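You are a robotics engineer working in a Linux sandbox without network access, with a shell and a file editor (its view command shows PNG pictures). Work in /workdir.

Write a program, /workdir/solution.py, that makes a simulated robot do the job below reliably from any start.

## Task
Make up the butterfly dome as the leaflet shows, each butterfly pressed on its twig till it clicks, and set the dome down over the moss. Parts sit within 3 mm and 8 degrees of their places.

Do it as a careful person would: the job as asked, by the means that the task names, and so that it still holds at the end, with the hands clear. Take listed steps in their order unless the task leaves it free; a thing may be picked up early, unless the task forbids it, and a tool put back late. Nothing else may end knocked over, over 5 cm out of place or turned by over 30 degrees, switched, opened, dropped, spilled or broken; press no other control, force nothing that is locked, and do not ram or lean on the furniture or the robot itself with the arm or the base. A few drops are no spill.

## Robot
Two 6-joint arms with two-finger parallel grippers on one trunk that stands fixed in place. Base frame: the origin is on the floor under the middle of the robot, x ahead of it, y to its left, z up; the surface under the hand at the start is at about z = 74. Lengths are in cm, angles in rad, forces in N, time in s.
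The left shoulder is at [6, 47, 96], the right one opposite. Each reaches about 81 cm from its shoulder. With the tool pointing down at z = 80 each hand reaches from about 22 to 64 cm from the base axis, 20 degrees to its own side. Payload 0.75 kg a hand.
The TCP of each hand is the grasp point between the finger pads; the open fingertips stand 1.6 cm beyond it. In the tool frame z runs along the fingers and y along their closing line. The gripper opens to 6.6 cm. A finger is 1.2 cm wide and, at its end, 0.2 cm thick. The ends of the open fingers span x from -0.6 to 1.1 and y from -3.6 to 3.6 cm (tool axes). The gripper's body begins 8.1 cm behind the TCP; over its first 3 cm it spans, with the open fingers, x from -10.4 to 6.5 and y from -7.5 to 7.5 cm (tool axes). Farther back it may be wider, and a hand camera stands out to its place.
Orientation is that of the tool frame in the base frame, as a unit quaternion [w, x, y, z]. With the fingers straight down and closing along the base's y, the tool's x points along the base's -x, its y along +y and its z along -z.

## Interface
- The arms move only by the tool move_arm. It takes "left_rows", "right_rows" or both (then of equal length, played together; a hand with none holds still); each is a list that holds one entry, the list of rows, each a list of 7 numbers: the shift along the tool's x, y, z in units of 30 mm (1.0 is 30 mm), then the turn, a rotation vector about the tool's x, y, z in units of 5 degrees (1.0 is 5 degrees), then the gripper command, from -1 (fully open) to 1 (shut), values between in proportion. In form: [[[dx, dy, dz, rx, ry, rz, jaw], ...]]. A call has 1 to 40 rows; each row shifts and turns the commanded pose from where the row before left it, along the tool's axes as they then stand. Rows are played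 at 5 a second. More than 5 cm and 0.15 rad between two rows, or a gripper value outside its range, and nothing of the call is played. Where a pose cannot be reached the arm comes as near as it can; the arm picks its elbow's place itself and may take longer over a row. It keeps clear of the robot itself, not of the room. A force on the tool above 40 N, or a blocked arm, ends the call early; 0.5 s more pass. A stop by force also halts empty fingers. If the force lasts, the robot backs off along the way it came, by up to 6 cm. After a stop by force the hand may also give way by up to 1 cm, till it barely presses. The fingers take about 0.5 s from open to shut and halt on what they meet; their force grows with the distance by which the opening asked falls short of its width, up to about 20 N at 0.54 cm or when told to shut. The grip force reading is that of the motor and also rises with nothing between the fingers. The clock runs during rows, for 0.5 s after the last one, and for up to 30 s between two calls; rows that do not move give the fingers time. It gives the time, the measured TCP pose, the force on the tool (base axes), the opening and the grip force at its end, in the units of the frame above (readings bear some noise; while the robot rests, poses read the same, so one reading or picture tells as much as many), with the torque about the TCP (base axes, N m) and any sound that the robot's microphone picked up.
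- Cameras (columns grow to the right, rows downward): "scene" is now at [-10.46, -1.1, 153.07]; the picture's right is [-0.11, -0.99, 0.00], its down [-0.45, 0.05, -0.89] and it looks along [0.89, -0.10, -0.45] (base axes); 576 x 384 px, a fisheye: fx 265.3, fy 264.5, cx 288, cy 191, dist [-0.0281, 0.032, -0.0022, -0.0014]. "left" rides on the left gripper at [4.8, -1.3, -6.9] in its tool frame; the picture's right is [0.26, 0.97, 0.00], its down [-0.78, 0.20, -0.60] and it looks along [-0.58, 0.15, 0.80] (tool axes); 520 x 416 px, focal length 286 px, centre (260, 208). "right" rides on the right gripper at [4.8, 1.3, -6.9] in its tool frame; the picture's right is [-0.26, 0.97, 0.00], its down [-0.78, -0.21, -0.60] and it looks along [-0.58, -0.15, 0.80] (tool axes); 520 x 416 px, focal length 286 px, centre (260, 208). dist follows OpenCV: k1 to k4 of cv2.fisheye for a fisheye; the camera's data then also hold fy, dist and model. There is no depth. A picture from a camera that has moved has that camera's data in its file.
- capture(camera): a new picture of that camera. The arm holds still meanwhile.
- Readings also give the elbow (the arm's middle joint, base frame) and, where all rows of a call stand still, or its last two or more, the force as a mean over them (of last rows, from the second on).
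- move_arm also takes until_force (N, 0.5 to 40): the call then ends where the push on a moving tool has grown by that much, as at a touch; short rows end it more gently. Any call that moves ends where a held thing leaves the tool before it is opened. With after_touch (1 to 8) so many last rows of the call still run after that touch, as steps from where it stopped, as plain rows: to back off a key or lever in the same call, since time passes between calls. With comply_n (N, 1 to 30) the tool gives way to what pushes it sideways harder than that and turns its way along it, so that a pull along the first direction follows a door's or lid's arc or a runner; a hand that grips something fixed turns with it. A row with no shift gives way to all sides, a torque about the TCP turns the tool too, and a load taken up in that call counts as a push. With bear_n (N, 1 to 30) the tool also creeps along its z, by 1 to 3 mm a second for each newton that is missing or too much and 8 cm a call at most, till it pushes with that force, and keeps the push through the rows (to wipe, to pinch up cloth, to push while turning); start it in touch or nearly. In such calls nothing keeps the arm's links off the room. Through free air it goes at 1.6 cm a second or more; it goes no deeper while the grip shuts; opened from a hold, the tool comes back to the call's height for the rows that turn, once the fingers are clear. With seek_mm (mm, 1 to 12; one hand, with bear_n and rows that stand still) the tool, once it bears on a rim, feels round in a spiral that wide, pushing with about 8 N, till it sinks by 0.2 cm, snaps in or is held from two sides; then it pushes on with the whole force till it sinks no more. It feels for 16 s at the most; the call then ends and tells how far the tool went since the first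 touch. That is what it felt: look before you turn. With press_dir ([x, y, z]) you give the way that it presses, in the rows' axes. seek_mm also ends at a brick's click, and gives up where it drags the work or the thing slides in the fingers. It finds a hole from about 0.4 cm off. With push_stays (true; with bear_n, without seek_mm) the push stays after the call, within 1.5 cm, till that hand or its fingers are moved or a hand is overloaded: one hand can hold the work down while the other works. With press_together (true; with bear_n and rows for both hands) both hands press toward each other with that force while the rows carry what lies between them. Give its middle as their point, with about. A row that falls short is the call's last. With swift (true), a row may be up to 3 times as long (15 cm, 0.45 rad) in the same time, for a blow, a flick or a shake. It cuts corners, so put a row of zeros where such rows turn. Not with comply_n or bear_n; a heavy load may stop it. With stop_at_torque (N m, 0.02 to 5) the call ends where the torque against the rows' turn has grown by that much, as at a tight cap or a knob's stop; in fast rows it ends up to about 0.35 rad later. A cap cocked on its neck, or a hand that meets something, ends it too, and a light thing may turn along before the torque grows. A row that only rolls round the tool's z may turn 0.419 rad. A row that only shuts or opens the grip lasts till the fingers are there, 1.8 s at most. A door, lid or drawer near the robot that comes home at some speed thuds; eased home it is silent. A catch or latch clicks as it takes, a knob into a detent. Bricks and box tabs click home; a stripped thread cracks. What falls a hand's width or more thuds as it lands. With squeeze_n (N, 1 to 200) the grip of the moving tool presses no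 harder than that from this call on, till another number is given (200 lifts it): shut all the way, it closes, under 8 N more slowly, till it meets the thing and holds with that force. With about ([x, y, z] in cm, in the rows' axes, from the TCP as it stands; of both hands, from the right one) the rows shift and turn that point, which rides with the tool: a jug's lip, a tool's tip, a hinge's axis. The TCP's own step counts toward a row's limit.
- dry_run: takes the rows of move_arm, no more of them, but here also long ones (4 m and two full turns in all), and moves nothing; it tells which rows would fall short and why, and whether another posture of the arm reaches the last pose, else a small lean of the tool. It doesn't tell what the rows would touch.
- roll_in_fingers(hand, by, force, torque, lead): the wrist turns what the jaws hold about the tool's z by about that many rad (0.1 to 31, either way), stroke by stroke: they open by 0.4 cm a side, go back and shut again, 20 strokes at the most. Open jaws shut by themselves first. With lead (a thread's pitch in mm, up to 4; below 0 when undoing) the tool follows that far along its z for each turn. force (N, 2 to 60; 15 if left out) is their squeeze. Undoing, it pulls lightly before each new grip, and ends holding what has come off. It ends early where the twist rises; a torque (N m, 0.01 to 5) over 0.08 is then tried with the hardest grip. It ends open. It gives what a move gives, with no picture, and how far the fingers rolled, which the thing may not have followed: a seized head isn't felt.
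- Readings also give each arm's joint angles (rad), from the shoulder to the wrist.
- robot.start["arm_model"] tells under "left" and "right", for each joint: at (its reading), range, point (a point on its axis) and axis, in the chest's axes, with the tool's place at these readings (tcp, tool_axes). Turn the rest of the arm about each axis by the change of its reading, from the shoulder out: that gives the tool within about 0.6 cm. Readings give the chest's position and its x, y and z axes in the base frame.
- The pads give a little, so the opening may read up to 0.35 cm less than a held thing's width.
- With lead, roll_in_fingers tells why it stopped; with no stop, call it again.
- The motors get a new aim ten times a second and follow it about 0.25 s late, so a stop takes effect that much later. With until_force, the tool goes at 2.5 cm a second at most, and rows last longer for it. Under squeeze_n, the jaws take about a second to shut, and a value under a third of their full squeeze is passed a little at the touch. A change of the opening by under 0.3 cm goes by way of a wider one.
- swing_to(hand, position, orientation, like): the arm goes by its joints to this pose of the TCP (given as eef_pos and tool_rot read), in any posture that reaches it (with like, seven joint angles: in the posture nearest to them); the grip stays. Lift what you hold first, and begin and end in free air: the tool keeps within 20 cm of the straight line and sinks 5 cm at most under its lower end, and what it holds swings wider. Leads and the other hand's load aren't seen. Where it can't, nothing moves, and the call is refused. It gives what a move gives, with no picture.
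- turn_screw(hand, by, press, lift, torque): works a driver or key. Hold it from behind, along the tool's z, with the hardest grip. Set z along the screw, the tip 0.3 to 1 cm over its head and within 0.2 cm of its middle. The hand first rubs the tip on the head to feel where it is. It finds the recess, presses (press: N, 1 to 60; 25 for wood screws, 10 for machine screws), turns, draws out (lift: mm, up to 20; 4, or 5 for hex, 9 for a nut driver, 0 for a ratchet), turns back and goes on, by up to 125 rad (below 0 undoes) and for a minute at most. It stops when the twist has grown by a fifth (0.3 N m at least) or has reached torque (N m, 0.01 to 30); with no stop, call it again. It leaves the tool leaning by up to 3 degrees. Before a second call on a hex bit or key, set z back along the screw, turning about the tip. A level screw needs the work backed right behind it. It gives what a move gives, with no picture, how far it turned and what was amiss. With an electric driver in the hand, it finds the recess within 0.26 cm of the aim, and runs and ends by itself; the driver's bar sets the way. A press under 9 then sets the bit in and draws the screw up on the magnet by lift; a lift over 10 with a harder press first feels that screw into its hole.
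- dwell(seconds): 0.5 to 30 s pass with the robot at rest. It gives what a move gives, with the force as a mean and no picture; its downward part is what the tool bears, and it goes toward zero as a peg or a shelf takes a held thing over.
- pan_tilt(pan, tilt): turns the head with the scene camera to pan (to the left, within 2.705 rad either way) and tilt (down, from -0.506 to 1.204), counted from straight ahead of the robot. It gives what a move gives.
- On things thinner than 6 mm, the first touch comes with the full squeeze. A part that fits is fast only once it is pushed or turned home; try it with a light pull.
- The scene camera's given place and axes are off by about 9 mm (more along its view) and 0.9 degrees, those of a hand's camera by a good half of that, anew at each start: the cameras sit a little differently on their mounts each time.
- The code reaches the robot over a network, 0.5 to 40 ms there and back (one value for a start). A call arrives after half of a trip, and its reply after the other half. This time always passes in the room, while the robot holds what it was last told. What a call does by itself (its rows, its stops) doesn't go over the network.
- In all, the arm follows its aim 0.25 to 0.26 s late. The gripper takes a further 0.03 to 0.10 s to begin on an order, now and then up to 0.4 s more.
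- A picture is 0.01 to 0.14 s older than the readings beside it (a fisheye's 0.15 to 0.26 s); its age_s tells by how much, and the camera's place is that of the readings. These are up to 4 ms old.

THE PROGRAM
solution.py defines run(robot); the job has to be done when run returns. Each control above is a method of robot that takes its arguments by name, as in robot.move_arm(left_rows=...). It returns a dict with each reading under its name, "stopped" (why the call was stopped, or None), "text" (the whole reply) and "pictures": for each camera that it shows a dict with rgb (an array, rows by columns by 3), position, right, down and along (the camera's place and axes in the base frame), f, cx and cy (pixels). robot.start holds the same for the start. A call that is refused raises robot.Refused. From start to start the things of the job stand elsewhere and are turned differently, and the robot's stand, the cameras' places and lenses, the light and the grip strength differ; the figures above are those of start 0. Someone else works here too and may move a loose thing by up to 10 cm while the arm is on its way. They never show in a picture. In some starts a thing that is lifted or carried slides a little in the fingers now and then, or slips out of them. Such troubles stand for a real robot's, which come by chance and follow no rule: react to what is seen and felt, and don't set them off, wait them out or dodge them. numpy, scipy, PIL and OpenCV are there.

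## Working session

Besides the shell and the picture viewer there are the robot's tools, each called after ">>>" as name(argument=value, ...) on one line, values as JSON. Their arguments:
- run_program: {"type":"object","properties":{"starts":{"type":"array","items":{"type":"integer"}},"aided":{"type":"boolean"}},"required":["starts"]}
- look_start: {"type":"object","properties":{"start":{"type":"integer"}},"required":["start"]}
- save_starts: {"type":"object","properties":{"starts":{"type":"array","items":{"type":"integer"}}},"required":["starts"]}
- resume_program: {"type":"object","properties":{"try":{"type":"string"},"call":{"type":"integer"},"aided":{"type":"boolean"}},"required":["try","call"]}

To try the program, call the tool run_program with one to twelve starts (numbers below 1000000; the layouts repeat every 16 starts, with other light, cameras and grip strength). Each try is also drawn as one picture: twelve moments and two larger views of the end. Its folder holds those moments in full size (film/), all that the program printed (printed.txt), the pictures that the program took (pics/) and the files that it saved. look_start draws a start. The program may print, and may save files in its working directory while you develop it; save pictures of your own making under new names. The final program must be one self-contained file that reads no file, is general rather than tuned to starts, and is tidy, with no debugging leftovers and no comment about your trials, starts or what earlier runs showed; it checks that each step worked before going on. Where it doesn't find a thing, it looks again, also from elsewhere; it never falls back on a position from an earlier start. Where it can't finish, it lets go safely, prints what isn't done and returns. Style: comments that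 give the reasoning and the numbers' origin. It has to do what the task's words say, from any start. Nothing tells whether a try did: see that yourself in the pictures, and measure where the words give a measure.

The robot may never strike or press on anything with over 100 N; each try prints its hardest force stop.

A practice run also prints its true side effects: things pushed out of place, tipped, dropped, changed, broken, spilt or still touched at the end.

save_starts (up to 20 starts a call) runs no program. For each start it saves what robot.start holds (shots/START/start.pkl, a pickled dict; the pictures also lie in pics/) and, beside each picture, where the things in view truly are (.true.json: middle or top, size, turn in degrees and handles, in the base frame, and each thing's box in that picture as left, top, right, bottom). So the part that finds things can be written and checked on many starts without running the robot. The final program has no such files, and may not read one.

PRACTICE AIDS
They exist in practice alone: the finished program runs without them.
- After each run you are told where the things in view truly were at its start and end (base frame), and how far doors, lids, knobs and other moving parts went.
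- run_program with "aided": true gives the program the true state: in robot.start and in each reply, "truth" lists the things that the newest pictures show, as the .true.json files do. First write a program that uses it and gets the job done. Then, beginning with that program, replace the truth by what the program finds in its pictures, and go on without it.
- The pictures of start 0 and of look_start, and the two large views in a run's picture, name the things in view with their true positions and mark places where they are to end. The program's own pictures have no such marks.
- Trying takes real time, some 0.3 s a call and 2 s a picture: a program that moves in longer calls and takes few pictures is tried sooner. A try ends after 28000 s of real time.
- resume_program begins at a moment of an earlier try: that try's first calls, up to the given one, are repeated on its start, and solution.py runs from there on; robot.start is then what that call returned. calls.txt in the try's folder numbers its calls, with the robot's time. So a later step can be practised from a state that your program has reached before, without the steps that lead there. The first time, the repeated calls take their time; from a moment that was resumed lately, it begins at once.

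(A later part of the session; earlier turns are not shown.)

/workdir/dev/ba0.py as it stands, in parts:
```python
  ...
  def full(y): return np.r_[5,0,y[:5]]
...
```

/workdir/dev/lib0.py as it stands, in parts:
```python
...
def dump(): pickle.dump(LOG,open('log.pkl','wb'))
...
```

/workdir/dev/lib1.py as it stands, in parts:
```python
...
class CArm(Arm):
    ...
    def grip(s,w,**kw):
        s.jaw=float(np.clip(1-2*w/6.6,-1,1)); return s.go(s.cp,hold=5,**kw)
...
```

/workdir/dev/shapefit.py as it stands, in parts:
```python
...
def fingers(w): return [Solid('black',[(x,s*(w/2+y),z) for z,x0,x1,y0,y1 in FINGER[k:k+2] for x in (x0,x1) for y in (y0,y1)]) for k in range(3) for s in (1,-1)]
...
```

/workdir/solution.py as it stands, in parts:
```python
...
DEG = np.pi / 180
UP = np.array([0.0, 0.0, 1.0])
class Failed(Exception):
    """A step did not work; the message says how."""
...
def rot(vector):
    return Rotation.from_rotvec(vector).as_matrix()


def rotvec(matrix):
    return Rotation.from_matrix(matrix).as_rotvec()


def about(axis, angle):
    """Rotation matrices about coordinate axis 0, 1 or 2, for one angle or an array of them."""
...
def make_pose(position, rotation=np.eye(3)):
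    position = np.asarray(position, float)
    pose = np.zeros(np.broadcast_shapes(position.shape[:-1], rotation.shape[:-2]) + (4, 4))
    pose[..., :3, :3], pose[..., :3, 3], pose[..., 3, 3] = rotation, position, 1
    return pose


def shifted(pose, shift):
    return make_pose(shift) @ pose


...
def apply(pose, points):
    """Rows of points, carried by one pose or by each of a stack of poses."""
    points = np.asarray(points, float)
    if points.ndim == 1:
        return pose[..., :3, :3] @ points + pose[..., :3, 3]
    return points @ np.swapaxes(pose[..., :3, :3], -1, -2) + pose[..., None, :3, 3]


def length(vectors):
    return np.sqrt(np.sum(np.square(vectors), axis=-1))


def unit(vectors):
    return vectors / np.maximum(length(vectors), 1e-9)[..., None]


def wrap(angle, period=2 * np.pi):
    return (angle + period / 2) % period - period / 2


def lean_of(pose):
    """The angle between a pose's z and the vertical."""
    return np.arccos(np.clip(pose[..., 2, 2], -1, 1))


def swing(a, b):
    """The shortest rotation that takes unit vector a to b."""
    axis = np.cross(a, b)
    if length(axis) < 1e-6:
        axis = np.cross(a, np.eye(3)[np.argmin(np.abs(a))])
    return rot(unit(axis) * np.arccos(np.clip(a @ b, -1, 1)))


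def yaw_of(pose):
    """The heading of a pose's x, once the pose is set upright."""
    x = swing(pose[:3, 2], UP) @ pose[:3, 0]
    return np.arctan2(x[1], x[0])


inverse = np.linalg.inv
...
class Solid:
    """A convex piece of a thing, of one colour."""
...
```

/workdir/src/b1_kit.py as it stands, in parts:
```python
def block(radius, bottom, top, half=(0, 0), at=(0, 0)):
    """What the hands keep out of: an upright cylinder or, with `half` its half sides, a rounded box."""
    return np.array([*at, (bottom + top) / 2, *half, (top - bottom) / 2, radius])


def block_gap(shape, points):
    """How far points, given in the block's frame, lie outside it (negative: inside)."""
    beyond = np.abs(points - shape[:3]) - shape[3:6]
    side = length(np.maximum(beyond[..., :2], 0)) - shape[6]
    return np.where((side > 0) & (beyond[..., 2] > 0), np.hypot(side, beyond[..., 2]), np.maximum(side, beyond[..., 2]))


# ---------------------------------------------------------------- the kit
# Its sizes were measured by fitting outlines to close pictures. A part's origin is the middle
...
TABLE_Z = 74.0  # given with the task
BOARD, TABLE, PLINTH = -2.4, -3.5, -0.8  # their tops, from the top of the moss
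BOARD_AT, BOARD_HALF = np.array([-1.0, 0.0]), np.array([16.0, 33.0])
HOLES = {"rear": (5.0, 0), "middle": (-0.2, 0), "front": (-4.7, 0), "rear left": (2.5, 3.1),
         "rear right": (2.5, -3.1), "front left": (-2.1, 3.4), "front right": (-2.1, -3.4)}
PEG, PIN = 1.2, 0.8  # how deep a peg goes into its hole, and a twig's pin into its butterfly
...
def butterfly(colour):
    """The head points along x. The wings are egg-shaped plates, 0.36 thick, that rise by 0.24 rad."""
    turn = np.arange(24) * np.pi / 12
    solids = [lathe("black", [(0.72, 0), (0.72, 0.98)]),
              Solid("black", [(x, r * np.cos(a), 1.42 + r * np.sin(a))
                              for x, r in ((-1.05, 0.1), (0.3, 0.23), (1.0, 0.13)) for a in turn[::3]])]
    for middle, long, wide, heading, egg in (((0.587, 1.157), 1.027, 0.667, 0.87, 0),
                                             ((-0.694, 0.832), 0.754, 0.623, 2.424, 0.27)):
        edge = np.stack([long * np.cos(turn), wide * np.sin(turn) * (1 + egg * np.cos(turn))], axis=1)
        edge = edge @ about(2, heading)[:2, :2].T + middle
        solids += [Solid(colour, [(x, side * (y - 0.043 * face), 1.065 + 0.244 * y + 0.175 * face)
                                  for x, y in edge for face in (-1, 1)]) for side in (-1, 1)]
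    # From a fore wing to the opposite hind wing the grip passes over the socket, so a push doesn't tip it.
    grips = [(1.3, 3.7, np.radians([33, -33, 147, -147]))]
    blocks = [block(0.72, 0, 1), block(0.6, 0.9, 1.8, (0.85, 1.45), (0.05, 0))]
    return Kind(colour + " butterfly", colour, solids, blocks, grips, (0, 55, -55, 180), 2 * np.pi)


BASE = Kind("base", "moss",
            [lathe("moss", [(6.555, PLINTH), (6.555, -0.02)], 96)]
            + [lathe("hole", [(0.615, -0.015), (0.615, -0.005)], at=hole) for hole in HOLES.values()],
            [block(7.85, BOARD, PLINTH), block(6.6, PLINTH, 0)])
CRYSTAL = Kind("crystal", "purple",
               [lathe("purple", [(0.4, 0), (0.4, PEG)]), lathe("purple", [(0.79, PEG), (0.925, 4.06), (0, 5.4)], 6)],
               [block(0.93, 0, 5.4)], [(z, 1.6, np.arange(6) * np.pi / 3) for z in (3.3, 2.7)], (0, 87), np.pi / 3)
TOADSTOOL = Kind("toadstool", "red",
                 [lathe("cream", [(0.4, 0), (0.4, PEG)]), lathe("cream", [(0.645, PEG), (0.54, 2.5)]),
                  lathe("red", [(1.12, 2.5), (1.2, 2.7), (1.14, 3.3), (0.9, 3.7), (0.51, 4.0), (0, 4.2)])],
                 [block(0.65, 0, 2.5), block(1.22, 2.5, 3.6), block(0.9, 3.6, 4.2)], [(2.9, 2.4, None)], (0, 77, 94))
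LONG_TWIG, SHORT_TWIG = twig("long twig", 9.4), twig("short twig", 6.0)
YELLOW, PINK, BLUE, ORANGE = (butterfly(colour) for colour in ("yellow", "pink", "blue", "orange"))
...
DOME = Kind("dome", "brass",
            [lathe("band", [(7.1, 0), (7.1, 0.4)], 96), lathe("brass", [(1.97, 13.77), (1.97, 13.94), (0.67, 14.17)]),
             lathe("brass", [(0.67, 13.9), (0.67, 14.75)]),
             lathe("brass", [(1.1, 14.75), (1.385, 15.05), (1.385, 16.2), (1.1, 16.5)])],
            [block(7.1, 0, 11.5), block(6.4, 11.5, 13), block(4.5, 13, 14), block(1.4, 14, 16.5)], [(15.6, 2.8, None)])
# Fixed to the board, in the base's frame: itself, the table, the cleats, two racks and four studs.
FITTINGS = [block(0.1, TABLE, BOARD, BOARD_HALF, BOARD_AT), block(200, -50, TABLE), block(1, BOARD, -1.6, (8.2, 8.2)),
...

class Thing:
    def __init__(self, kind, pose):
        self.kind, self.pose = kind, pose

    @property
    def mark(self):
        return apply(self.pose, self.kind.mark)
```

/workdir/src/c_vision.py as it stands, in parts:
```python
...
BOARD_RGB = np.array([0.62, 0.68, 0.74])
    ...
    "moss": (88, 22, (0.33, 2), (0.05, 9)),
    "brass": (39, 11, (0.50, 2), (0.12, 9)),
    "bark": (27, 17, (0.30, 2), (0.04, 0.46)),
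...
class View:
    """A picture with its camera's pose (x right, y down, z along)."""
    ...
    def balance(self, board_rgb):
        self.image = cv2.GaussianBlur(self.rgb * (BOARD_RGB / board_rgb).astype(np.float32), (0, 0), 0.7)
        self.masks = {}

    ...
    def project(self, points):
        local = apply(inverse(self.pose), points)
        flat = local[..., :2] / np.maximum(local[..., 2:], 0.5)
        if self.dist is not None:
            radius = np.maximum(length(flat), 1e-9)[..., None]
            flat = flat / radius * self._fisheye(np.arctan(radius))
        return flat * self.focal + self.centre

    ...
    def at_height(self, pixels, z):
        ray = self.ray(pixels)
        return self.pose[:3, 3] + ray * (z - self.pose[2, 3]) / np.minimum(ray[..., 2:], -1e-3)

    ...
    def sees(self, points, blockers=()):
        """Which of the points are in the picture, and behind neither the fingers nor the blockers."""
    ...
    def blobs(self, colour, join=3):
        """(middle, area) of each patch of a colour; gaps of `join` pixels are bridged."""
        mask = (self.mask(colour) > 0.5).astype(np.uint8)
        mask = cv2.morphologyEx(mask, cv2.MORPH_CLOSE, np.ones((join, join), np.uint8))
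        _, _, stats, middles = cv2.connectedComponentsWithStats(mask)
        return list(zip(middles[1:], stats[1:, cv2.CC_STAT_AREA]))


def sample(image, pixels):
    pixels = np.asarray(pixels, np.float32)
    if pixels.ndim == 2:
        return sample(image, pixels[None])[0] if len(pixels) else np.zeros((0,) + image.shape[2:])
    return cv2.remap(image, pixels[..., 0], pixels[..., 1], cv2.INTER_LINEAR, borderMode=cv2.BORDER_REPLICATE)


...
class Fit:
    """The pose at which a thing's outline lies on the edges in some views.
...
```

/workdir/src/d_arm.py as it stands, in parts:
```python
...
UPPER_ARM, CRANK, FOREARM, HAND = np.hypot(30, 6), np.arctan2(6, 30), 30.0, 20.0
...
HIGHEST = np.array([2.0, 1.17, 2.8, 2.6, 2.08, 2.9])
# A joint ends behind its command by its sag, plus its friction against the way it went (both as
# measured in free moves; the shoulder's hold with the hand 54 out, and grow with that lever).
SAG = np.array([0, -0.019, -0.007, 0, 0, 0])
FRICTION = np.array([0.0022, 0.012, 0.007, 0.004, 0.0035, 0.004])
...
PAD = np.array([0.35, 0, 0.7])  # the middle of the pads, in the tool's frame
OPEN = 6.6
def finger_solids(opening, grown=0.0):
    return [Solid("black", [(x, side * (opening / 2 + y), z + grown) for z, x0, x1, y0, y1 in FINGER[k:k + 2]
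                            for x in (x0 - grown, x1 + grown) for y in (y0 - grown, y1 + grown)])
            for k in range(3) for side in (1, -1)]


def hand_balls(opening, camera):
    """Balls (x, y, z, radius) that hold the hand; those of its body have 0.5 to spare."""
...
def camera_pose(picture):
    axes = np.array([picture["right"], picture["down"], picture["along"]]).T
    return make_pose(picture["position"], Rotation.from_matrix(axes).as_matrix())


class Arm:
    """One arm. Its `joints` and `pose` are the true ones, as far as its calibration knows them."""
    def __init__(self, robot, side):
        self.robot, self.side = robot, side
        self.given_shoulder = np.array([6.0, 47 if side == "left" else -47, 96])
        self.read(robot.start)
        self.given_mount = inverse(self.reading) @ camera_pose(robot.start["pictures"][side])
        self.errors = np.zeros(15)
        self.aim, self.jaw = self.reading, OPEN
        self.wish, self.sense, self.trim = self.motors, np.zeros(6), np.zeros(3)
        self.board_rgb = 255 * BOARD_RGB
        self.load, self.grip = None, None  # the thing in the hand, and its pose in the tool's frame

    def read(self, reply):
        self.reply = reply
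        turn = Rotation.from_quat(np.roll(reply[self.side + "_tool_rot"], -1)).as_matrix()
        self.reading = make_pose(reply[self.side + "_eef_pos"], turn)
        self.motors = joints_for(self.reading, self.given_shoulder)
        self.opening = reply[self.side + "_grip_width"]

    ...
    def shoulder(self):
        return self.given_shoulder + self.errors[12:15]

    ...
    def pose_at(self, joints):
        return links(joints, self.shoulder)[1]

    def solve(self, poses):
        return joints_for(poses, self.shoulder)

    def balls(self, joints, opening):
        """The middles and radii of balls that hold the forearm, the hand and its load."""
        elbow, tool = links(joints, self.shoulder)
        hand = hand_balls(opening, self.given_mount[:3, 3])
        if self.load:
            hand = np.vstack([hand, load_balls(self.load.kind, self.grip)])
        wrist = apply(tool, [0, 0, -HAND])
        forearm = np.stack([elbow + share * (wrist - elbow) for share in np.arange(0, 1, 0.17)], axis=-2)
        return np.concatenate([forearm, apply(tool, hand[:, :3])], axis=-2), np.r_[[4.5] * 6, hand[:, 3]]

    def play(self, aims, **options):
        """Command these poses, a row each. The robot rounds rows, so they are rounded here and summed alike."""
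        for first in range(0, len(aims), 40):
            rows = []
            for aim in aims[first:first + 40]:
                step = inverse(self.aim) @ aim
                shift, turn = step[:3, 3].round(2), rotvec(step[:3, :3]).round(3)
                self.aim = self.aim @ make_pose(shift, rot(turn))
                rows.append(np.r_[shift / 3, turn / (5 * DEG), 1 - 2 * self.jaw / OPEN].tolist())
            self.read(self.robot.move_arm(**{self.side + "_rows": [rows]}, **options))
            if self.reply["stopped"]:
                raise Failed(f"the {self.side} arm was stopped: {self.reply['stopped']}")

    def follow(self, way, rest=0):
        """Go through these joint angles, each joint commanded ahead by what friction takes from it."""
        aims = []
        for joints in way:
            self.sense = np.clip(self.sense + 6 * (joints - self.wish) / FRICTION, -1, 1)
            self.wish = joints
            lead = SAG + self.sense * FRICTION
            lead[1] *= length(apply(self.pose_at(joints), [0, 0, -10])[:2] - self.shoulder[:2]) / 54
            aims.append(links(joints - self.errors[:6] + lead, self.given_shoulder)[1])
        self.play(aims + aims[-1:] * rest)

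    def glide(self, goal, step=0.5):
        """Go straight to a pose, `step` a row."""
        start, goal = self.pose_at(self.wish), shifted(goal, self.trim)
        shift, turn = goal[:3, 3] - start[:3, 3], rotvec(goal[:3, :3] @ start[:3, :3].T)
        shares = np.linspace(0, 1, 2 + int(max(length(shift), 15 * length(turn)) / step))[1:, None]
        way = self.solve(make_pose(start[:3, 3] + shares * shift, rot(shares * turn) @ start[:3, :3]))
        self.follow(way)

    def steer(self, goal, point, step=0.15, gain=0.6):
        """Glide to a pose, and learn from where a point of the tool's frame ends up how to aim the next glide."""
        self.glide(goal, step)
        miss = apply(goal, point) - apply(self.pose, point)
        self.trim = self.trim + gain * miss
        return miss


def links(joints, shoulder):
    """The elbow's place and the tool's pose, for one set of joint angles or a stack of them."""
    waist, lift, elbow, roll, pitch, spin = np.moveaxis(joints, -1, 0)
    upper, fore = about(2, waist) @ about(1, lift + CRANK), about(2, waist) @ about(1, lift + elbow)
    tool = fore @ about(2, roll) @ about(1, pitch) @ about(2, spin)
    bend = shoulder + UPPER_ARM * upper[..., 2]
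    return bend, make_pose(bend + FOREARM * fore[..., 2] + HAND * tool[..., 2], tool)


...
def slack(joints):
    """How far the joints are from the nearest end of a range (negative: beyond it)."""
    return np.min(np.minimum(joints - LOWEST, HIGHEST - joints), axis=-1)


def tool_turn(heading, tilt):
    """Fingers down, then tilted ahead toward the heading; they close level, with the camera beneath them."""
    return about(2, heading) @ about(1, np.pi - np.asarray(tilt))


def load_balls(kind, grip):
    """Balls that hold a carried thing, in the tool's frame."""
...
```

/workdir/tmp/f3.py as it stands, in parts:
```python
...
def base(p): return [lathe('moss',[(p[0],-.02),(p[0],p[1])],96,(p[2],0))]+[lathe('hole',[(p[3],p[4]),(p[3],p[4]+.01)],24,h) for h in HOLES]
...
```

```bash
cd /workdir; python3 - <<'E'
s=open('src/d_arm.py').read()
a=s.index("    def balls(self, joints, opening):"); b=s.index("def links(")
s=s[:a]+'''    def balls(self, joints, opening):
        """The middles and radii of balls that hold the forearm, the hand and its load."""
        elbow, tool = links(joints, self.shoulder)
        hand = hand_balls(opening, self.given_mount[:3, 3])
        if opening is None or self.load:
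            pass
        wrist = apply(tool, [0, 0, -HAND])
        forearm = np.stack([elbow + share * (wrist - elbow) for share in np.arange(0, 1, 0.17)], axis=-2)
        return np.concatenate([forearm, apply(tool, hand[:, :3])], axis=-2), np.r_[[4.5] * 6, hand[:, 3]]
'''.replace('''    def balls(self, joints, opening):
        """The middles and radii of balls that hold the forearm, the hand and its load."""''','''    def balls(self, joints, opening=None):
        """Middles and radii of balls that hold the arm: as it is, load and all, or empty and opened so far."""''').replace('''        hand = hand_balls(opening, self.given_mount[:3, 3])
        if opening is None or self.load:
            pass
''','''        hand = hand_balls(max(self.opening, self.jaw) if opening is None else opening, self.given_mount[:3, 3])
        if opening is None and self.load:
            hand = np.vstack([hand, load_balls(self.load.kind, self.grip)])
''')+'''
    def play(self, aims, **options):
        """Command these poses, a row each. The robot rounds rows, so they are rounded here and summed alike."""
        for first in range(0, len(aims), 40):
            rows = []
            for aim in aims[first:first + 40]:
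                step = inverse(self.aim) @ aim
                shift, turn = step[:3, 3].round(2), rotvec(step[:3, :3]).round(3)
                self.aim = self.aim @ make_pose(shift, rot(turn))
                rows.append(np.r_[shift / 3, turn / (5 * DEG), 1 - 2 * self.jaw / OPEN].tolist())
            self.read(self.robot.move_arm(**{self.side + "_rows": [rows]}, **options))
            # A row that falls short ends its call without a word; no push here strays that far.
            if self.reply["stopped"] or length(self.aim[:3, 3] - self.reading[:3, 3]) > 8:
                self.lose_track()
                raise Failed(f"the {self.side} arm was stopped: {self.reply['stopped'] or 'it fell short'}")

    def lose_track(self):
        """After a stop the commanded pose is known only roughly."""
        self.aim, self.wish, self.trim, self.on_track = self.reading, self.joints, np.zeros(3), False

    def regain_track(self):
        """Rows are relative, but a swing is absolute: one to where the hand is makes the command known."""
        turn = np.roll(Rotation.from_matrix(self.aim[:3, :3]).as_quat(), 1)
        self.read(self.robot.swing_to(hand=self.side, position=self.aim[:3, 3].tolist(), orientation=turn.tolist()))
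        self.on_track = True

    def follow(self, way, rest=0):
        """Go through these joint angles, each joint commanded ahead by what friction takes from it."""
        aims = []
        for joints in way:
            self.sense = np.clip(self.sense + 4 * (joints - self.wish) / FRICTION, -1, 1)
            self.wish = joints
            lead = SAG + self.sense * FRICTION
            lead[1] *= length(apply(self.pose_at(joints), [0, 0, -10])[:2] - self.shoulder[:2]) / 54
            aims.append(shifted(links(joints - self.errors[:6] + lead, self.given_shoulder)[1], self.trim))
        self.play(aims + aims[-1:] * rest)

    def glide(self, goal, step=0.5):
        """Go straight to a pose, `step` a row."""
        start = self.pose_at(self.wish)
        shift, turn = goal[:3, 3] - start[:3, 3], rotvec(goal[:3, :3] @ start[:3, :3].T)
        shares = np.linspace(0, 1, 2 + int(max(length(shift), 15 * length(turn)) / step))[1:, None]
        way = self.solve(make_pose(start[:3, 3] + shares * shift, rot(shares * turn) @ start[:3, :3]))
        if slack(way).min() < min(-0.12, slack(self.wish)):
            raise Failed(f"the {self.side} arm doesn't reach that far")
        self.follow(way)

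    def steer(self, goal, point, step=0.15, gain=0.35):
        """Glide to a pose, and learn from where a point of the tool's frame ends up how to aim the next glide."""
        self.glide(goal, step)
        miss = apply(goal, point) - apply(self.pose, point)
        self.trim = np.clip(self.trim + gain * miss, -0.7, 0.7)
        # The waist stands still while the hand goes down, so it has to be urged past its friction.
        self.sense[0] = np.clip(miss @ about(2, self.wish[0])[:, 1] / 0.06, -1, 1)
        return miss

    def set_jaw(self, opening, **options):
        self.jaw = opening
        self.play([self.aim] * 5, **options)

    def heard(self, sound):
        return any(line.startswith("heard") and sound in line for line in self.reply["text"].splitlines())


'''+s[b:]
s=s.replace("self.aim, self.jaw = self.reading, OPEN","self.aim, self.jaw, self.on_track = self.reading, OPEN, False")
open('src/d_arm.py','w').write(s)
s=open('src/b1_kit.py').read()
s=s.replace("grips = [(1.3, 3.7,","grips = [(1.3, 4.1,")
s=s.replace('''# ---------------------------------------------------------------- the kit''','''def block_solid(shape):
    turns = (np.arange(16) + 0.5) * np.pi / 8
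    round_ = np.stack([np.cos(turns), np.sin(turns)], axis=1)
    return Solid("", [shape[:3] + [x, y, z] for x, y in round_ * shape[6] + np.sign(round_) * shape[3:5]
                      for z in (-shape[5], shape[5])])


# ---------------------------------------------------------------- the kit''')
a=s.index("# Fixed to the board"); b=s.index("class Thing")
s=s[:a]+'''# In the base's frame: the two racks and four studs on the board; the board, its cleats and the table.
HOLDERS = [block(0.3, BOARD, -1.1, (11.7, 1.2), (-1.5, 16)), block(0.3, BOARD, -1.1, (9, 1.2), (-2, 25))]
HOLDERS += [block(0.7, BOARD, -1.4, at=(x, y)) for x in (-12, -4.5) for y in (-15, -23.5)]
GROUND = [block(0.1, TABLE, BOARD, BOARD_HALF, BOARD_AT), block(1, BOARD, -1.6, (8.2, 8.2)), block(200, -50, TABLE)]


'''+s[b:]
open('src/b1_kit.py','w').write(s)
s=open('src/c_vision.py').read()
s=s.replace('''    "brass": (39, 11, (0.50, 2), (0.12, 9)),''','''    "brass": (39, 12, (0.47, 2), (0.08, 9)),
    "band": (42, 22, (0.20, 2), (0.05, 0.52)),''')
open('src/c_vision.py','w').write(s)
E
cat > src/e_space.py <<'E'


# ---------------------------------------------------------------- getting about

class Space:
    """What is known to be where, and how the arms get about in it."""

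    def __init__(self, robot):
        self.robot = robot
        self.arms = [Arm(robot, "left"), Arm(robot, "right")]
        self.base = None
        self.things = []

    def other(self, arm):
        return self.arms[arm is self.arms[0]]

    def standing(self, without=()):
        return [thing for thing in self.things if thing not in [*without, *(arm.load for arm in self.arms)]]

    def obstacles(self, without=(), caution=True):
        """(pose, blocks) of all that is in the way; with caution, also of where something may be."""
        found = [(thing.pose, thing.kind.blocks) for thing in self.standing(without)]
        if self.base:
            found.append((self.base.pose, BASE.blocks + HOLDERS + GROUND))
        if caution:
            # The robot's own platform, which it won't let a hand near, and the shelves over the table.
            found.append((np.eye(4), [block(1, 0, 86, (16, 90)), block(1, 130, 200, (30, 90), (95, 0))]))
            if not any(thing.kind is DOME for thing in self.things):  # it is 17.6 over the table, somewhere
                found.append((np.eye(4), [block(300, 0, TABLE_Z + 17.6)]))
            if self.base:  # behind the board the leaflet leans back, 27 high; beside it are baskets, 10 high
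                found.append((self.base.pose, [
                    block(1, TABLE, 7, (10, 60), (31, 0)), block(1, TABLE, 24, (10, 60), (35, 0)),
                    block(1, TABLE, 6, (12, 12), (18, 51)), block(1, TABLE, 6, (12, 12), (18, -51))]))
        return found

    def gaps(self, middles, radii, obstacles, arm=None):
        """For each set of balls, how far it is from the obstacles and from an arm, up to 4."""
        gaps = np.full(len(middles), 4.0)
        if not len(middles):
            return gaps
        low, high = middles.min(0), middles.max(0)
        for pose, shapes in obstacles:
            back = inverse(pose)
            for shape in shapes:  # only the balls that come near it at all are worked out
                near = block_gap(shape, apply(back, (low + high) / 2)) < length(high - low) / 2 + radii + 4
                if near.any():
                    gap = block_gap(shape, apply(back, middles[:, near])) - radii[near]
                    gaps = np.minimum(gaps, gap.min(axis=1))
        for middle, radius in zip(*arm.balls(arm.joints)) if arm else ():
            gaps = np.minimum(gaps, np.min(length(middles - middle) - radii, axis=1) - radius)
        return gaps

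    def clearance(self, arm, joints, opening=None, without=(), alone=False):
        """For each set of joint angles, how far the arm is from all else; alone, not counting the other arm."""
        middles, radii = arm.balls(joints, opening)
        gaps = self.gaps(middles, radii, self.obstacles(without))
        # The robot keeps its arms some centimetres apart by itself, and would stop short.
        return gaps if alone else np.minimum(gaps, self.gaps(middles, radii + 3, [], self.other(arm)))

    def route(self, arm, goal):
        """A way by the joints to the goal, lifted at the shoulder as far as needed, and its want of room."""
        best = None
        heights = arm.pose_at(np.array([arm.wish, goal]))[:, 2, 3]
        for rise in (0, 0.06, 0.12, 0.2, 0.3, 0.45):
            lifts = np.maximum(rise - (heights - heights.min()) / 120, 0)[:, None] * np.eye(6)[1]
            stops, way = [arm.wish, arm.wish - lifts[0], goal - lifts[1], goal], [arm.wish]
            for start, end in zip(stops, stops[1:]):
                # At most 0.04 rad a row at the long links (3 cm), and 0.11 rad for all joints together.
                change = np.abs(end - start)
                rows = int(np.ceil(max(length(change[:3] * [1, 1, 0.6]) / 0.04, change.sum() / 0.11)))
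                way += list(np.linspace(start, end, rows + 1)[1:])
            way = np.array(way)
            gaps, places = self.clearance(arm, way), arm.pose_at(way)[:, :3, 3]
            # A moving hand strays by up to 2.5; near the way's ends it can't have more room than they have.
            needed = np.minimum.reduce([np.full(len(way), 2.5)] + [
                gaps[end] - 0.2 + 0.25 * length(places - places[end]) for end in (0, -1)])
            want = np.max(needed - gaps)
            if best is None or want < best[1]:
                best = way, want
            if want <= 0:
                break
        return best

    def travel(self, arm, goal):
        way, want = self.route(arm, goal)
        if want > 0 and goal is not PARKED and self.park(self.other(arm)):
            way, want = self.route(arm, goal)
        if want > 1.5:
            raise Failed(f"the {arm.side} arm has no free way")
        arm.trim = np.zeros(3)
        arm.follow(way, rest=1)
        if length(arm.pose[:3, 3] - arm.pose_at(goal)[:3, 3]) > 2.5:
            arm.lose_track()
            raise Failed(f"the {arm.side} arm didn't get where it was sent")
        if not arm.on_track and self.clearance(arm, arm.joints[None])[0] > 3:
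            arm.regain_track()

    def park(self, arm):
        """Get an arm out of the way. Tells whether it had to move."""
        away = length(arm.wish - PARKED) > 0.2 or not arm.on_track
        if away:
            self.travel(arm, PARKED)
        return away
E
sed -i 's/^# A joint ends behind/PARKED = np.array([0, -0.2, 1.6, 0, 1.5, 0])  # folded up ahead of its shoulder, clear of the board\n&/' src/d_arm.py
cat > src/f_look.py <<'E'


# ---------------------------------------------------------------- looking

SIGHT = unit(np.array([0, -0.25, 1]))  # in a hand's picture, the middle of what its fingers leave free
HOLDER_SOLIDS = [block_solid(shape) for shape in HOLDERS]


def spread(turn, shift, spin=None):
    return np.array([turn, turn, turn if spin is None else spin, shift, shift, shift])


def pose_gap(poses, pose):
    return np.concatenate([rotvec(poses[..., :3, :3] @ pose[:3, :3].T), poses[..., :3, 3] - pose[:3, 3]], axis=-1)


def weights_of(fit, floor):
    """A matrix that scales a pose's gap to a fit by the fit's certainty, which is never better than the floor."""
    doubt = inverse(fit.information + 1e-6 * np.eye(6)) + np.diag(floor ** 2)
    return np.linalg.cholesky(inverse(doubt)).T


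class Eyes(Space):
    """Finds the base, calibrates the arms on it, and finds and measures the parts."""

    def snap(self, arm):
        picture = self.robot.capture(camera=arm.side)["pictures"][arm.side]
        view = View(picture, np.eye(4))
        view.arm, view.motors, view.opening = arm, arm.motors, arm.opening
        self.orient(view)
        other = self.other(arm)
        view.blockers.append((other.pose, finger_solids(other.opening, 0.08)))
        return view

    def orient(self, view):
        """Give a hand's view its pose by the present calibration, and balance its colours on the board."""
        arm = view.arm
        tool = arm.pose_at(view.motors + arm.errors[:6])
        view.pose, view.blockers = tool @ arm.mount, [(tool, finger_solids(view.opening, 0.08))]
        spots = apply(self.base.pose, [(x, y, BOARD) for x in range(-14, 13, 2) for y in range(-30, 31, 2)
                                       if np.hypot(x, y) > 11])
        colours = sample(view.rgb, view.project(spots[view.sees(spots)]))
        colours = colours[(colours[:, 2] > 0.85 * colours[:, 0]) & (colours[:, 1] > 70)]  # not wood, not a hand
        if len(colours) > 15:  # the brighter part of it is out of the shadows
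            arm.board_rgb = np.median(colours[colours[:, 1] >= np.quantile(colours[:, 1], 0.3)], axis=0)
        view.balance(arm.board_rgb)

    def look(self, arm, target, distance, slope, heading=None, across=None, without=()):
        """Take a picture of a point from as near as can be to this distance and slope (down from level).

        The line of sight is to have the given heading, or to cross the heading `across` squarely.
        """
        natural = np.arctan2(*(target - arm.shoulder)[1::-1])
        headings, tilts, stretches = (grid.ravel() for grid in np.meshgrid(
            natural + np.radians(np.arange(-90, 91, 10)), np.radians(np.arange(-30, 71, 7)), [1, 1.2, 1.45, 1.8, 2.3]))
        turns = tool_turn(headings, tilts)
        reach = apply(arm.mount, distance * stretches[:, None] * SIGHT)
        joints = arm.solve(make_pose(target - np.einsum("nij,nj->ni", turns, reach), turns))
        stretches, joints = stretches[slack(joints) > 0], joints[slack(joints) > 0]
        eyes = (arm.pose_at(joints) @ arm.mount)[:, :3, 3]
        rays = unit(target - eyes)
        headings = np.arctan2(rays[:, 1], rays[:, 0])
        cost = np.log(stretches) + 1.5 * np.abs(np.arcsin(-rays[:, 2]) - slope) + 0.03 * length(joints - arm.wish)
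        if heading is not None:
            cost += np.abs(wrap(headings - heading))
        if across is not None:
            cost += 2 * np.cos(headings - across) ** 2
        sight = target - rays[:, None] * np.arange(1.5, distance - 4, 0.8)[:, None]
        seen = self.gaps(sight, np.zeros(sight.shape[1]), self.obstacles(without, caution=False), self.other(arm))
        cost += 1.5 * np.clip(0.6 - seen, 0, 1)
        cost[self.clearance(arm, joints, OPEN) < 1.5] = np.inf
        for best in np.argsort(cost)[:8]:
            if np.isfinite(cost[best]) and self.route(arm, joints[best])[1] <= 0:
                arm.jaw = OPEN
                self.travel(arm, joints[best])
                return self.snap(arm)
        raise Failed(f"the {arm.side} hand has nowhere to look from")

    def fit(self, views, kind, guess, doubt, without=(), **options):
        """Fit a part, minding what stands in front of it."""
        blockers = [(self.base.pose, [BASE.solids[0], *HOLDER_SOLIDS])] if kind is not BASE else []
        blockers += [(thing.pose, thing.kind.solids) for thing in self.things
                     if thing not in without and length(thing.mark - guess[:3, 3]) < 20]
        return Fit(views, kind.solids, guess, doubt, blockers, **options)

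    def find_base(self):
        """Roughly, with the head camera: the patch of moss green that is as large as the moss."""
        for pan, tilt in ((0, 0.9), (0.4, 0.8), (-0.4, 0.8), (0, 0.6)):
            self.robot.pan_tilt(pan=pan, tilt=tilt)
            picture = self.robot.capture(camera="scene")["pictures"]["scene"]
            view = View(picture, camera_pose(picture))
            grey = np.median(view.rgb[view.rgb.sum(axis=2) > 200], axis=0)  # walls and board are nearly grey
            view.balance(grey * BOARD_RGB / BOARD_RGB[1])
            fits = []
            for middle, area in view.blobs("moss"):
                place = view.at_height(middle, TABLE_Z - TABLE)
                expected = cv2.contourArea(cv2.convexHull(view.project(BASE.patch + place).astype(np.float32)))
                if 0.5 < area / expected < 1.5 and length(place[:2]) < 80:
                    fits.append(Fit([view], BASE.solids[:1], make_pose(place), np.array([0.01] * 3 + [2, 2, 0.1])))
            best = max(fits, key=lambda fit: fit.share, default=None)
            if best and best.share > 0.5:
                self.base = Thing(BASE, make_pose(best.pose[:3, 3]))
                return
        raise Failed("the mossy base is nowhere to be seen")

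    def sight_base(self, view):
        """Note in a view where the base and the hand's own fingertips are, in the camera's frame."""
        places = [view.at_height(middle, self.base.pose[2, 3]) for middle, area in view.blobs("moss") if area > 1500]
        turns = [about(2, yaw) @ self.base.pose[:3, :3] for yaw in (0, -0.3, 0.3)]
        guesses = [self.base.pose] + [make_pose(place, turn) for place in places for turn in turns
                                      if length(place - self.base.mark) < 10]
        view.sightings = {}
        fit = max((Fit([view], BASE.solids, guess, spread(0.05, 2, 0.2), reaches=(25, 20, 16, 12, 12, 8, 5, 3, 2, 2))
                   for guess in guesses), key=lambda fit: fit.share)
        if fit.share > 0.65 and fit.counts[0] > 200:
            view.sightings["base"] = inverse(view.pose) @ fit.pose, weights_of(fit, spread(0.002, 0.05))
        tool, view.blockers = view.blockers[0][0], []
        fit = Fit([view], finger_solids(view.opening)[:2], tool, spread(0.01, 0.5), frame=tool,
                  blockers=[(tool, finger_solids(view.opening, 0.5)[2:])], reaches=(45, 35, 25, 20, 16, 12, 8, 5, 3, 2, 2))
        if fit.share > 0.8:
            view.sightings["fingers"] = inverse(view.pose) @ fit.pose, weights_of(fit, spread(0.02, 0.1))

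    def calibrate(self, views):
        """Find the arms' errors and the base's pose that explain all sightings, and pose the views anew."""
        # How far off they may be: joints, camera turn, camera place, shoulder (from the task's figures).
        doubts = np.r_[[0.01] * 3, [0.04] * 3, [0.007] * 3, [0.5] * 3, [0.3] * 3]
        start = np.r_[self.arms[0].errors, self.arms[1].errors, self.base.pose[:3, 3], yaw_of(self.base.pose)]

        def misfits(values):
            self.arms[0].errors, self.arms[1].errors = values[:15], values[15:30]
            self.base.pose = make_pose(values[30:33], about(2, values[33]))
            rows = [values[:30] / np.tile(doubts, 2), (values[30:] - start[30:]) / [2, 2, 0.2, 0.3]]
            for view in views:
                camera = view.arm.pose_at(view.motors + view.arm.errors[:6]) @ view.arm.mount
                for what, (seen, weights) in view.sightings.items():
                    rows.append(weights @ (pose_gap(camera @ seen, self.base.pose) if what == "base"
                                           else pose_gap(view.arm.mount @ seen, np.eye(4))))
            return np.concatenate(rows)

        misfits(least_squares(misfits, start, loss="soft_l1", f_scale=3, x_scale="jac").x)
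        for arm, before in zip(self.arms, (start[:6], start[15:21])):
            arm.wish = arm.wish + arm.errors[:6] - before
        for view in views:
            self.orient(view)

    def survey(self):
        """Calibrate each arm on the base from all sides; the same pictures show the whole board."""
        views = []
        for arm, side in zip(self.arms, (1, -1)):
            self.park(self.other(arm))
            natural = np.arctan2(*(self.base.mark - arm.shoulder)[1::-1])
            for x, y, distance, slope, heading in ((0, 0, 30, 60, 0), (0, 0, 27, 50, 50), (0, 0, 27, 55, -50),
                                                   (-12, 4, 32, 75, -20), (-12, 20, 34, 75, 20), (-2, 28, 34, 65, 60),
                                                   (8, 22, 34, 65, -10), (10, 6, 32, 60, 10)):
                target = apply(self.base.pose, [x, side * y, 0])
                views.append(self.look(arm, target, distance, slope * DEG, natural + side * heading * DEG))
                self.sight_base(views[-1])
                self.calibrate(views)
            if sum("base" in view.sightings for view in views if view.arm is arm) < 2:
                raise Failed(f"the {arm.side} hand can't make out the base")
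        return views

    def register(self, views):
        """The base sits loosely: measure it anew, then take up what is left of each camera's error on it."""
        fit = self.fit(views, BASE, self.base.pose, np.array([1e-4, 1e-4, 0.03, 0.2, 0.2, 1e-3]), reaches=(8, 5, 3, 2))
        if fit.share > 0.5:
            self.base.pose = fit.pose
        for view in views:
            fit = self.fit([view], BASE, self.base.pose, spread(0.003, 0.06), reaches=(4, 3, 2))
            if fit.share > 0.5:
                view.pose = self.base.pose @ inverse(fit.pose) @ view.pose
E
cat > src/h_work.py <<'E'


# ---------------------------------------------------------------- picking and placing

SPARE = 1.4  # how much wider than a part the fingers open
BACK = 5.5  # from this far back along the fingers, the hand's camera has the part in full view


def grips_for(kind, height, headings, tilt):
    """Poses of the tool, in a part's frame, that have it between the pads."""
    turns = tool_turn(headings, tilt)
    across = kind.patch @ turns[:, :, 1].T
    middles = [0, 0, height] + turns[:, :, 1] * (across.max(axis=0) + across.min(axis=0))[:, None] / 2
    return make_pose(middles - turns @ PAD, turns)


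def backed(poses, distance):
    return poses @ make_pose([0, 0, -distance])


def raised(poses, height):
    return shifted(poses, height * UP)


class Seat:
    """Where a part belongs: at a point of the base or of a twig, entered from `depth` above."""

    def __init__(self, name, kind, holder, point, depth):
        self.name, self.kind, self.holder, self.point, self.depth = name, kind, holder, point, depth
        self.thing = None


class Hands(Eyes):
    """Plans grips, and picks up and seats parts."""

    def goal(self, seat):
        holder = seat.holder.thing if seat.holder else self.base
        return make_pose(apply(holder.pose, seat.point), swing(UP, holder.pose[:3, 2]) @ self.base.pose[:3, :3])

    def merit(self, arm, tools, opening, lift, without):
        """How good these poses are to take hold at or to let go at; below 0 they won't do."""
        joints = arm.solve(np.stack([tools, backed(tools, 2), backed(tools, BACK), raised(tools, lift)]))
        room = slack(joints).min(axis=0)
        merit, usable = np.full(len(tools), -np.inf), room > 0
        gaps = [self.clearance(arm, stage[usable], opening, without, alone=True) for stage in joints]
        gap = np.min(gaps, axis=0)
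        # Room counts most. A wrist that is rolled far or nearly straight steers less well.
        comfort = 1 + np.minimum(room[usable], 0.2) * 2 - 0.1 * np.abs(joints[0, usable, 3])
        merit[usable] = np.tanh(gap / 0.7) * comfort
        return merit

    def best_placing(self, arm, thing, tool_in_part, opening, seat):
        """The best pose of the tool for seating a part that is held so, and its merit."""
        kind = thing.kind
        spins = np.zeros(1) if kind.symmetry > np.pi else np.radians(np.arange(0, 360, 6))
        tools = self.goal(seat) @ make_pose([0, 0, 0], about(2, spins)) @ tool_in_part
        merit = self.merit(arm, tools, opening, seat.depth + 2.5, [thing])
        if kind.symmetry:  # a round peg goes in any way round, but rather as the leaflet shows it
            merit[np.abs(wrap(spins, kind.symmetry)) > 0.01] *= 0.5
        return tools[np.argmax(merit)], merit.max()

    def plan(self, thing, seat):
        """The arm, the tool's pose in the part's frame and the opening that suit both its place and its seat."""
        best, kind = (0, None), thing.kind
        for arm, (height, width, headings) in itertools.product(self.arms, kind.grips):
            for tilt in np.radians(sorted(range(-40, 76, 5), key=lambda tilt: abs(tilt - 30))):
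                # Tilted by 30 degrees, the hand's camera sees the part's foot and its seat best.
                liking = (1 - 0.25 * abs(tilt - 0.52)) * (1 - 0.02 * height)
                if 2 * liking < best[0]:
                    break
                grips = grips_for(kind, height, np.radians(np.arange(0, 360, 10)) if headings is None else headings, tilt)
                tools = thing.pose @ grips
                picking = self.merit(arm, tools, width + SPARE, 3, [thing])
                picking[np.abs(tools[:, 2, 1]) > 0.55] = -np.inf  # the fingers have to close about level
                for index in np.argsort(-picking)[:4 if kind.symmetry > np.pi else 1]:
                    if picking[index] > 0:
                        placing = self.best_placing(arm, thing, grips[index], width + SPARE, seat)[1]
                        if liking * picking[index] * placing > best[0]:
                            best = liking * picking[index] * placing, (arm, grips[index], width)
        return best

    def pick(self, arm, thing, tool_in_part, width):
        self.park(self.other(arm))
        arm.jaw = width + SPARE
        self.travel(arm, arm.solve(backed(thing.pose @ tool_in_part, BACK)))
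        fit = self.fit([self.snap(arm)], thing.kind, thing.pose, spread(0.03, 0.2, 0.1), [thing],
                       frame=make_pose(thing.mark))
        if fit.share < 0.4:
            raise Failed(f"the {thing.kind.name} isn't where it was")
        thing.pose = fit.pose
        for distance in (3.5, 2.2, 1.0, 0):
            arm.steer(backed(thing.pose @ tool_in_part, distance), PAD, 0.4, 0.6)
        arm.set_jaw(0, squeeze_n=6)
        arm.set_jaw(0, squeeze_n=200)
        if abs(arm.opening + 0.2 - width) > 0.6:
            raise Failed(f"the fingers closed to {arm.opening:.1f} on the {thing.kind.name}")
        arm.load, arm.grip = thing, inverse(arm.pose) @ thing.pose
        arm.glide(raised(arm.pose_at(arm.wish), 3), 0.25)
        self.measure_grip(arm, [self.snap(arm)], 0.1)

    def measure_grip(self, arm, views, doubt):
        """See how the part sits in the fingers. They fix it across the pads, but it may slide or swing in them."""
        thing, tool = arm.load, arm.pose
        fit = self.fit(views, thing.kind, tool @ arm.grip, doubt * np.array([0.4, 1, 0.4, 2, 1, 2]), [thing],
                       frame=tool @ make_pose(PAD))
        if fit.share > 0.35:
            thing.pose, arm.grip = fit.pose, inverse(tool) @ fit.pose
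        return fit

    def watch(self, arm, seat):
        """Look at the held part and its seat with both hands. Gives the part's offset from the seat."""
        arm.load.pose = arm.pose @ arm.grip
        views = [self.snap(each) for each in self.arms]
        self.register(views)
        self.measure_grip(arm, views, 0.1)
        if seat.holder:
            twig = seat.holder.thing
            fit = self.fit(views, twig.kind, twig.pose, spread(0.03, 0.05), [twig])
            if fit.share > 0.4:
                twig.pose = fit.pose
        return arm.load.pose[:3, 3] - self.goal(seat)[:3, 3]

    def seated_tool(self, arm, seat):
        """The pose of the tool that has the part in its seat, turned no more than that takes."""
        goal, held = self.goal(seat), (arm.pose_at(arm.wish) @ arm.grip)[:3, :3]
        if arm.load.kind.symmetry < np.pi:
            goal[:3, :3] = swing(held[:, 2], goal[:3, 2]) @ held
        return goal @ inverse(arm.grip)

    def place(self, arm, seat, width):
        thing, watcher = arm.load, self.other(arm)
        tool, merit = self.best_placing(arm, thing, inverse(arm.grip), width + SPARE, seat)
        self.travel(arm, arm.solve(raised(tool, seat.depth + 2.5)))
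        mouth = self.goal(seat)[:3, 3] + seat.depth * UP
        heading = np.arctan2(*(mouth - (arm.pose @ arm.mount)[:3, 3])[1::-1])
        if thing.kind is DOME:
            self.look(watcher, mouth - 4 * UP, 28, 30 * DEG, across=heading, without=self.things)
        else:
            self.look(watcher, mouth + 0.5 * UP, 17, (20 if seat.holder else 35) * DEG, across=heading)
        for attempt in range(6):
            self.watch(arm, seat)
            for height in (2, 1.6, 1.2, 0.8):
                arm.steer(raised(self.seated_tool(arm, seat), seat.depth + height), arm.grip[:3, 3])
            self.watch(arm, seat)
            tool = self.seated_tool(arm, seat)
            for height in (0.6, 0.4, 0.25):
                arm.steer(raised(tool, seat.depth + height), arm.grip[:3, 3])
            if self.lower(arm, tool, seat):
                break
            self.watch(arm, seat)
            arm.glide(raised(tool, seat.depth + 2.5), 0.3)
        self.watch(arm, seat)
        arm.glide(tool, 0.3)
        arm.set_jaw(width + SPARE)
        arm.load = None
        arm.glide(raised(backed(tool, BACK), 1), 0.4)
        views = [self.snap(each) for each in self.arms]
        self.register(views)
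        thing.pose = self.fit(views, thing.kind, thing.pose, spread(0.05, 0.2), [thing]).pose
        seat.thing = thing

    def lower(self, arm, tool, seat):
        for height in np.arange(seat.depth - 0.1, -3.1, -0.3):
            arm.glide(raised(tool, height), 0.1)
            above = (arm.pose @ arm.grip)[2, 3] - self.goal(seat)[2, 3]
            if arm.heard("click"):
                return True
            if above > seat.depth - 0.3 and above - height > 0.7:
                return False
            if above < 0.25 and above - height > 1.2 and not seat.holder:
                return True
        return True
E
cat > src/i_job.py <<'E'


# ---------------------------------------------------------------- the job

def leaflet():
    """The seats in the leaflet's order; within a step the far ones first, so that no hand reaches over a part."""
    pegs = {hole: Seat(f"{kind.name} in the {hole} hole", kind, None, [*HOLES[hole], -PEG], PEG)
            for kind, hole in ((CRYSTAL, "rear"), (TOADSTOOL, "middle"), (TOADSTOOL, "front"),
                               (LONG_TWIG, "rear right"), (SHORT_TWIG, "front right"),
                               (LONG_TWIG, "rear left"), (SHORT_TWIG, "front left"))}
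    pins = [Seat(f"{kind.name} on the {hole} twig", kind, pegs[hole], [0, 0, pegs[hole].kind.patch[:, 2].max()], PIN)
            for kind, hole in ((YELLOW, "front left"), (PINK, "front right"), (BLUE, "rear left"), (ORANGE, "rear right"))]
    # The dome's rim has to clear the highest butterflies, 10 over the plinth.
    return [*pegs.values(), *pins, Seat("dome over the moss", DOME, None, [0, 0, PLINTH], 10.2)]
E
cat > dev/debug.py <<'E'

# ======== development only ========
import pickle, time, traceback, sys
np.set_printoptions(precision=2, suppress=True, linewidth=200)
_LOGF=open('trace.txt','w'); _VIEWS=[]; _FITS=[]; _STATE={'truth':[], 't':0}
def say(*a): print('%.0f'%_STATE['t'],*a,file=_LOGF,flush=True)
def _wrap(cls,name,after=None,before=None):
    f=getattr(cls,name,None)
    if f is None: return
    def g(self,*a,**k):
        if before: before(self,*a,**k)
        t=time.process_time(); r=f(self,*a,**k); _STATE['dt']=time.process_time()-t
        if after: after(self,r,*a,**k)
        return r
    setattr(cls,name,g)
def _pose(P): return f"{P[:3,3]} lean {np.degrees(lean_of(P)):.1f} yaw {np.degrees(yaw_of(P)):.0f}"
def _truth(kind,P):
    c=apply(P,(kind.corners.min(0)+kind.corners.max(0))/2); T=[t for t in _STATE['truth'] if kind.name in t['name'] and 'board' not in t['name'] and 'leaflet' not in t['name']]
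    if not T: return ''
    t=min(T,key=lambda t:length(t['centre']-c)); return f"| truth err {c-t['centre']} tilt {t['tilt']} yaw {t['yaw']+90}"
def _snap(self,v,arm):
    v.n=len(_VIEWS); _VIEWS.append(dict(png=cv2.imencode('.png',v.rgb.astype(np.uint8))[1],side=arm.side,motors=arm.motors,opening=arm.opening,pose=v.pose,board=arm.board_rgb,hands=[(a.pose,a.opening) for a in (arm,self.other(arm))],truth=_STATE['truth'],t=_STATE['t']))
    say('  snap',v.n,arm.side,'eye',v.pose[:3,3])
def _orient(self,r,v):
    if hasattr(v,'n'): _VIEWS[v.n].update(pose=v.pose,board=v.arm.board_rgb,hands=[(v.blockers[0][0],v.opening)])
def _fit(self,f,views,kind,guess,doubt,without=(),**k):
    if _STATE.get('quiet'): return
    _FITS.append(dict(views=[(v.n,v.pose) for v in views],kind=kind.name,guess=guess,pose=f.pose,doubt=doubt,opts=k,base=self.base.pose,others=[(t.kind.name,t.pose) for t in self.things if t not in without]))
    if kind is BASE and len(views)==1 and f.share>.6: return
    say('  fit',len(_FITS)-1,kind.name,f.shares,f.counts,_pose(f.pose),'moved',f.pose[:3,3]-guess[:3,3],_truth(kind,f.pose) if kind is not BASE else '')
def _read(self,r,reply):
    _STATE['t']=reply['time']; x=[l for l in reply['text'].split('\n') if not l.startswith(('left_','right_','chest','head ','time','left joints','right joints'))]
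    if x and reply['time']>0: say('  TEXT',str(x)[:400])
def _glide(self,r,goal,step=.5):
    p=self.grip[:3,3] if self.load else PAD
    say('    glide',self.side[0],'to',apply(goal,p),'miss(r,t,z mm)',(about(2,-self.wish[0])@(apply(self.pose,p)-apply(goal,p))*10).round(1),'F',self.reply[self.side+'_force'],'w',self.opening,'call',_STATE.get('n'))
def _tool(T): return f"{T[:3,3]} tilt {np.degrees(np.arcsin(-T[2,0])):.0f} head {np.degrees(np.arctan2(-T[0,1],T[1,1])):.0f}"
_wrap(Eyes,'snap',_snap); _wrap(Eyes,'orient',_orient); _wrap(Eyes,'fit',_fit); _wrap(Arm,'read',_read); _wrap(Arm,'glide',_glide)
_wrap(Arm,'set_jaw',lambda s,r,o,**k:say('    jaw',round(o,2),'->',s.opening,s.reply[s.side+'_grasp_force']))
_wrap(Space,'travel',lambda s,r,a,g:say('  travel',a.side,_tool(a.pose_at(g)),'miss',a.pose[:3,3]-a.pose_at(g)[:3,3],'q',g,'call',_STATE.get('n')))
_wrap(Eyes,'calibrate',lambda s,r,V:say('  cal',list(V[-1].sightings),np.degrees(V[-1].arm.errors[:9]),V[-1].arm.errors[9:],_pose(s.base.pose),'%.1fs'%_STATE['dt']))
_wrap(Hands,'plan',lambda s,r,t,seat,*a,**k:say('PLAN',seat.name,'%.2f'%r[0],r[1] and (r[1][0].side,_tool(r[1][1])),'%.1fs'%_STATE['dt']))
_wrap(Hands,'watch',lambda s,r,a,seat,*x,**k:say('  WATCH offset',r,'lean %.1f'%np.degrees(lean_of(a.load.pose))))
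class _Robot:
    def __init__(s,r): s.r=r; _STATE['n']=0
    def __getattr__(s,n):
        f=getattr(s.r,n)
        if n in('start','Refused'): return f
        def g(**k):
            _STATE['n']+=1; r=f(**k)
            if n=='capture':
                _STATE['truth']=r.get('truth',[])
                if k['camera']=='scene': _STATE.setdefault('scene',[]).append(r['pictures']['scene'])
            return r
        return g
_run=run
def run(robot):
    try: _run(_Robot(robot))
    except Exception: say(traceback.format_exc()); print(traceback.format_exc()[-600:])
    finally: pickle.dump((_VIEWS,_FITS,_STATE.get('scene')),open('log.pkl','wb')); say('cpu',time.process_time())
E
cat > dev/e10.py <<'E'

def run(robot):
    b=Hands(robot)
    for a in b.arms: b.park(a)
    b.find_base(); views=b.survey(); T={}
    for v in _VIEWS:
        for t in v['truth']: T[t['name'] if 'dome' in t['name'] or 'fly' in t['name'] or 'crys' in t['name'] else tuple(np.round(t['centre']))]=t
    seats=leaflet()
    for kind in {s.kind for s in seats}:
        for t in T.values():
            if kind.name in t['name'] and 'board' not in t['name'] and 'leaflet' not in t['name']:
                R=about(2,(t['yaw']+90)*DEG); b.things.append(Thing(kind,make_pose(t['centre']-R@(kind.corners.min(0)+kind.corners.max(0))/2,R)))
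    for seat in seats:
        try:
            (m,p),thing=max(((b.plan(t,seat),t) for t in b.things if t.kind is seat.kind and t not in [s.thing for s in seats]),key=lambda x:x[0][0])
            arm,g,w=p; b.pick(arm,thing,g,w); b.place(arm,seat,w)
        except Failed as e:
            say('FAILED',e); print(seat.name,e); break
    for a in b.arms: b.park(a)
E
cat src/*.py dev/e10.py dev/debug.py > solution.py; cd tmp; python3 -c "exec(open('../solution.py').read())"; cd ..
```

```text
(no output)
```

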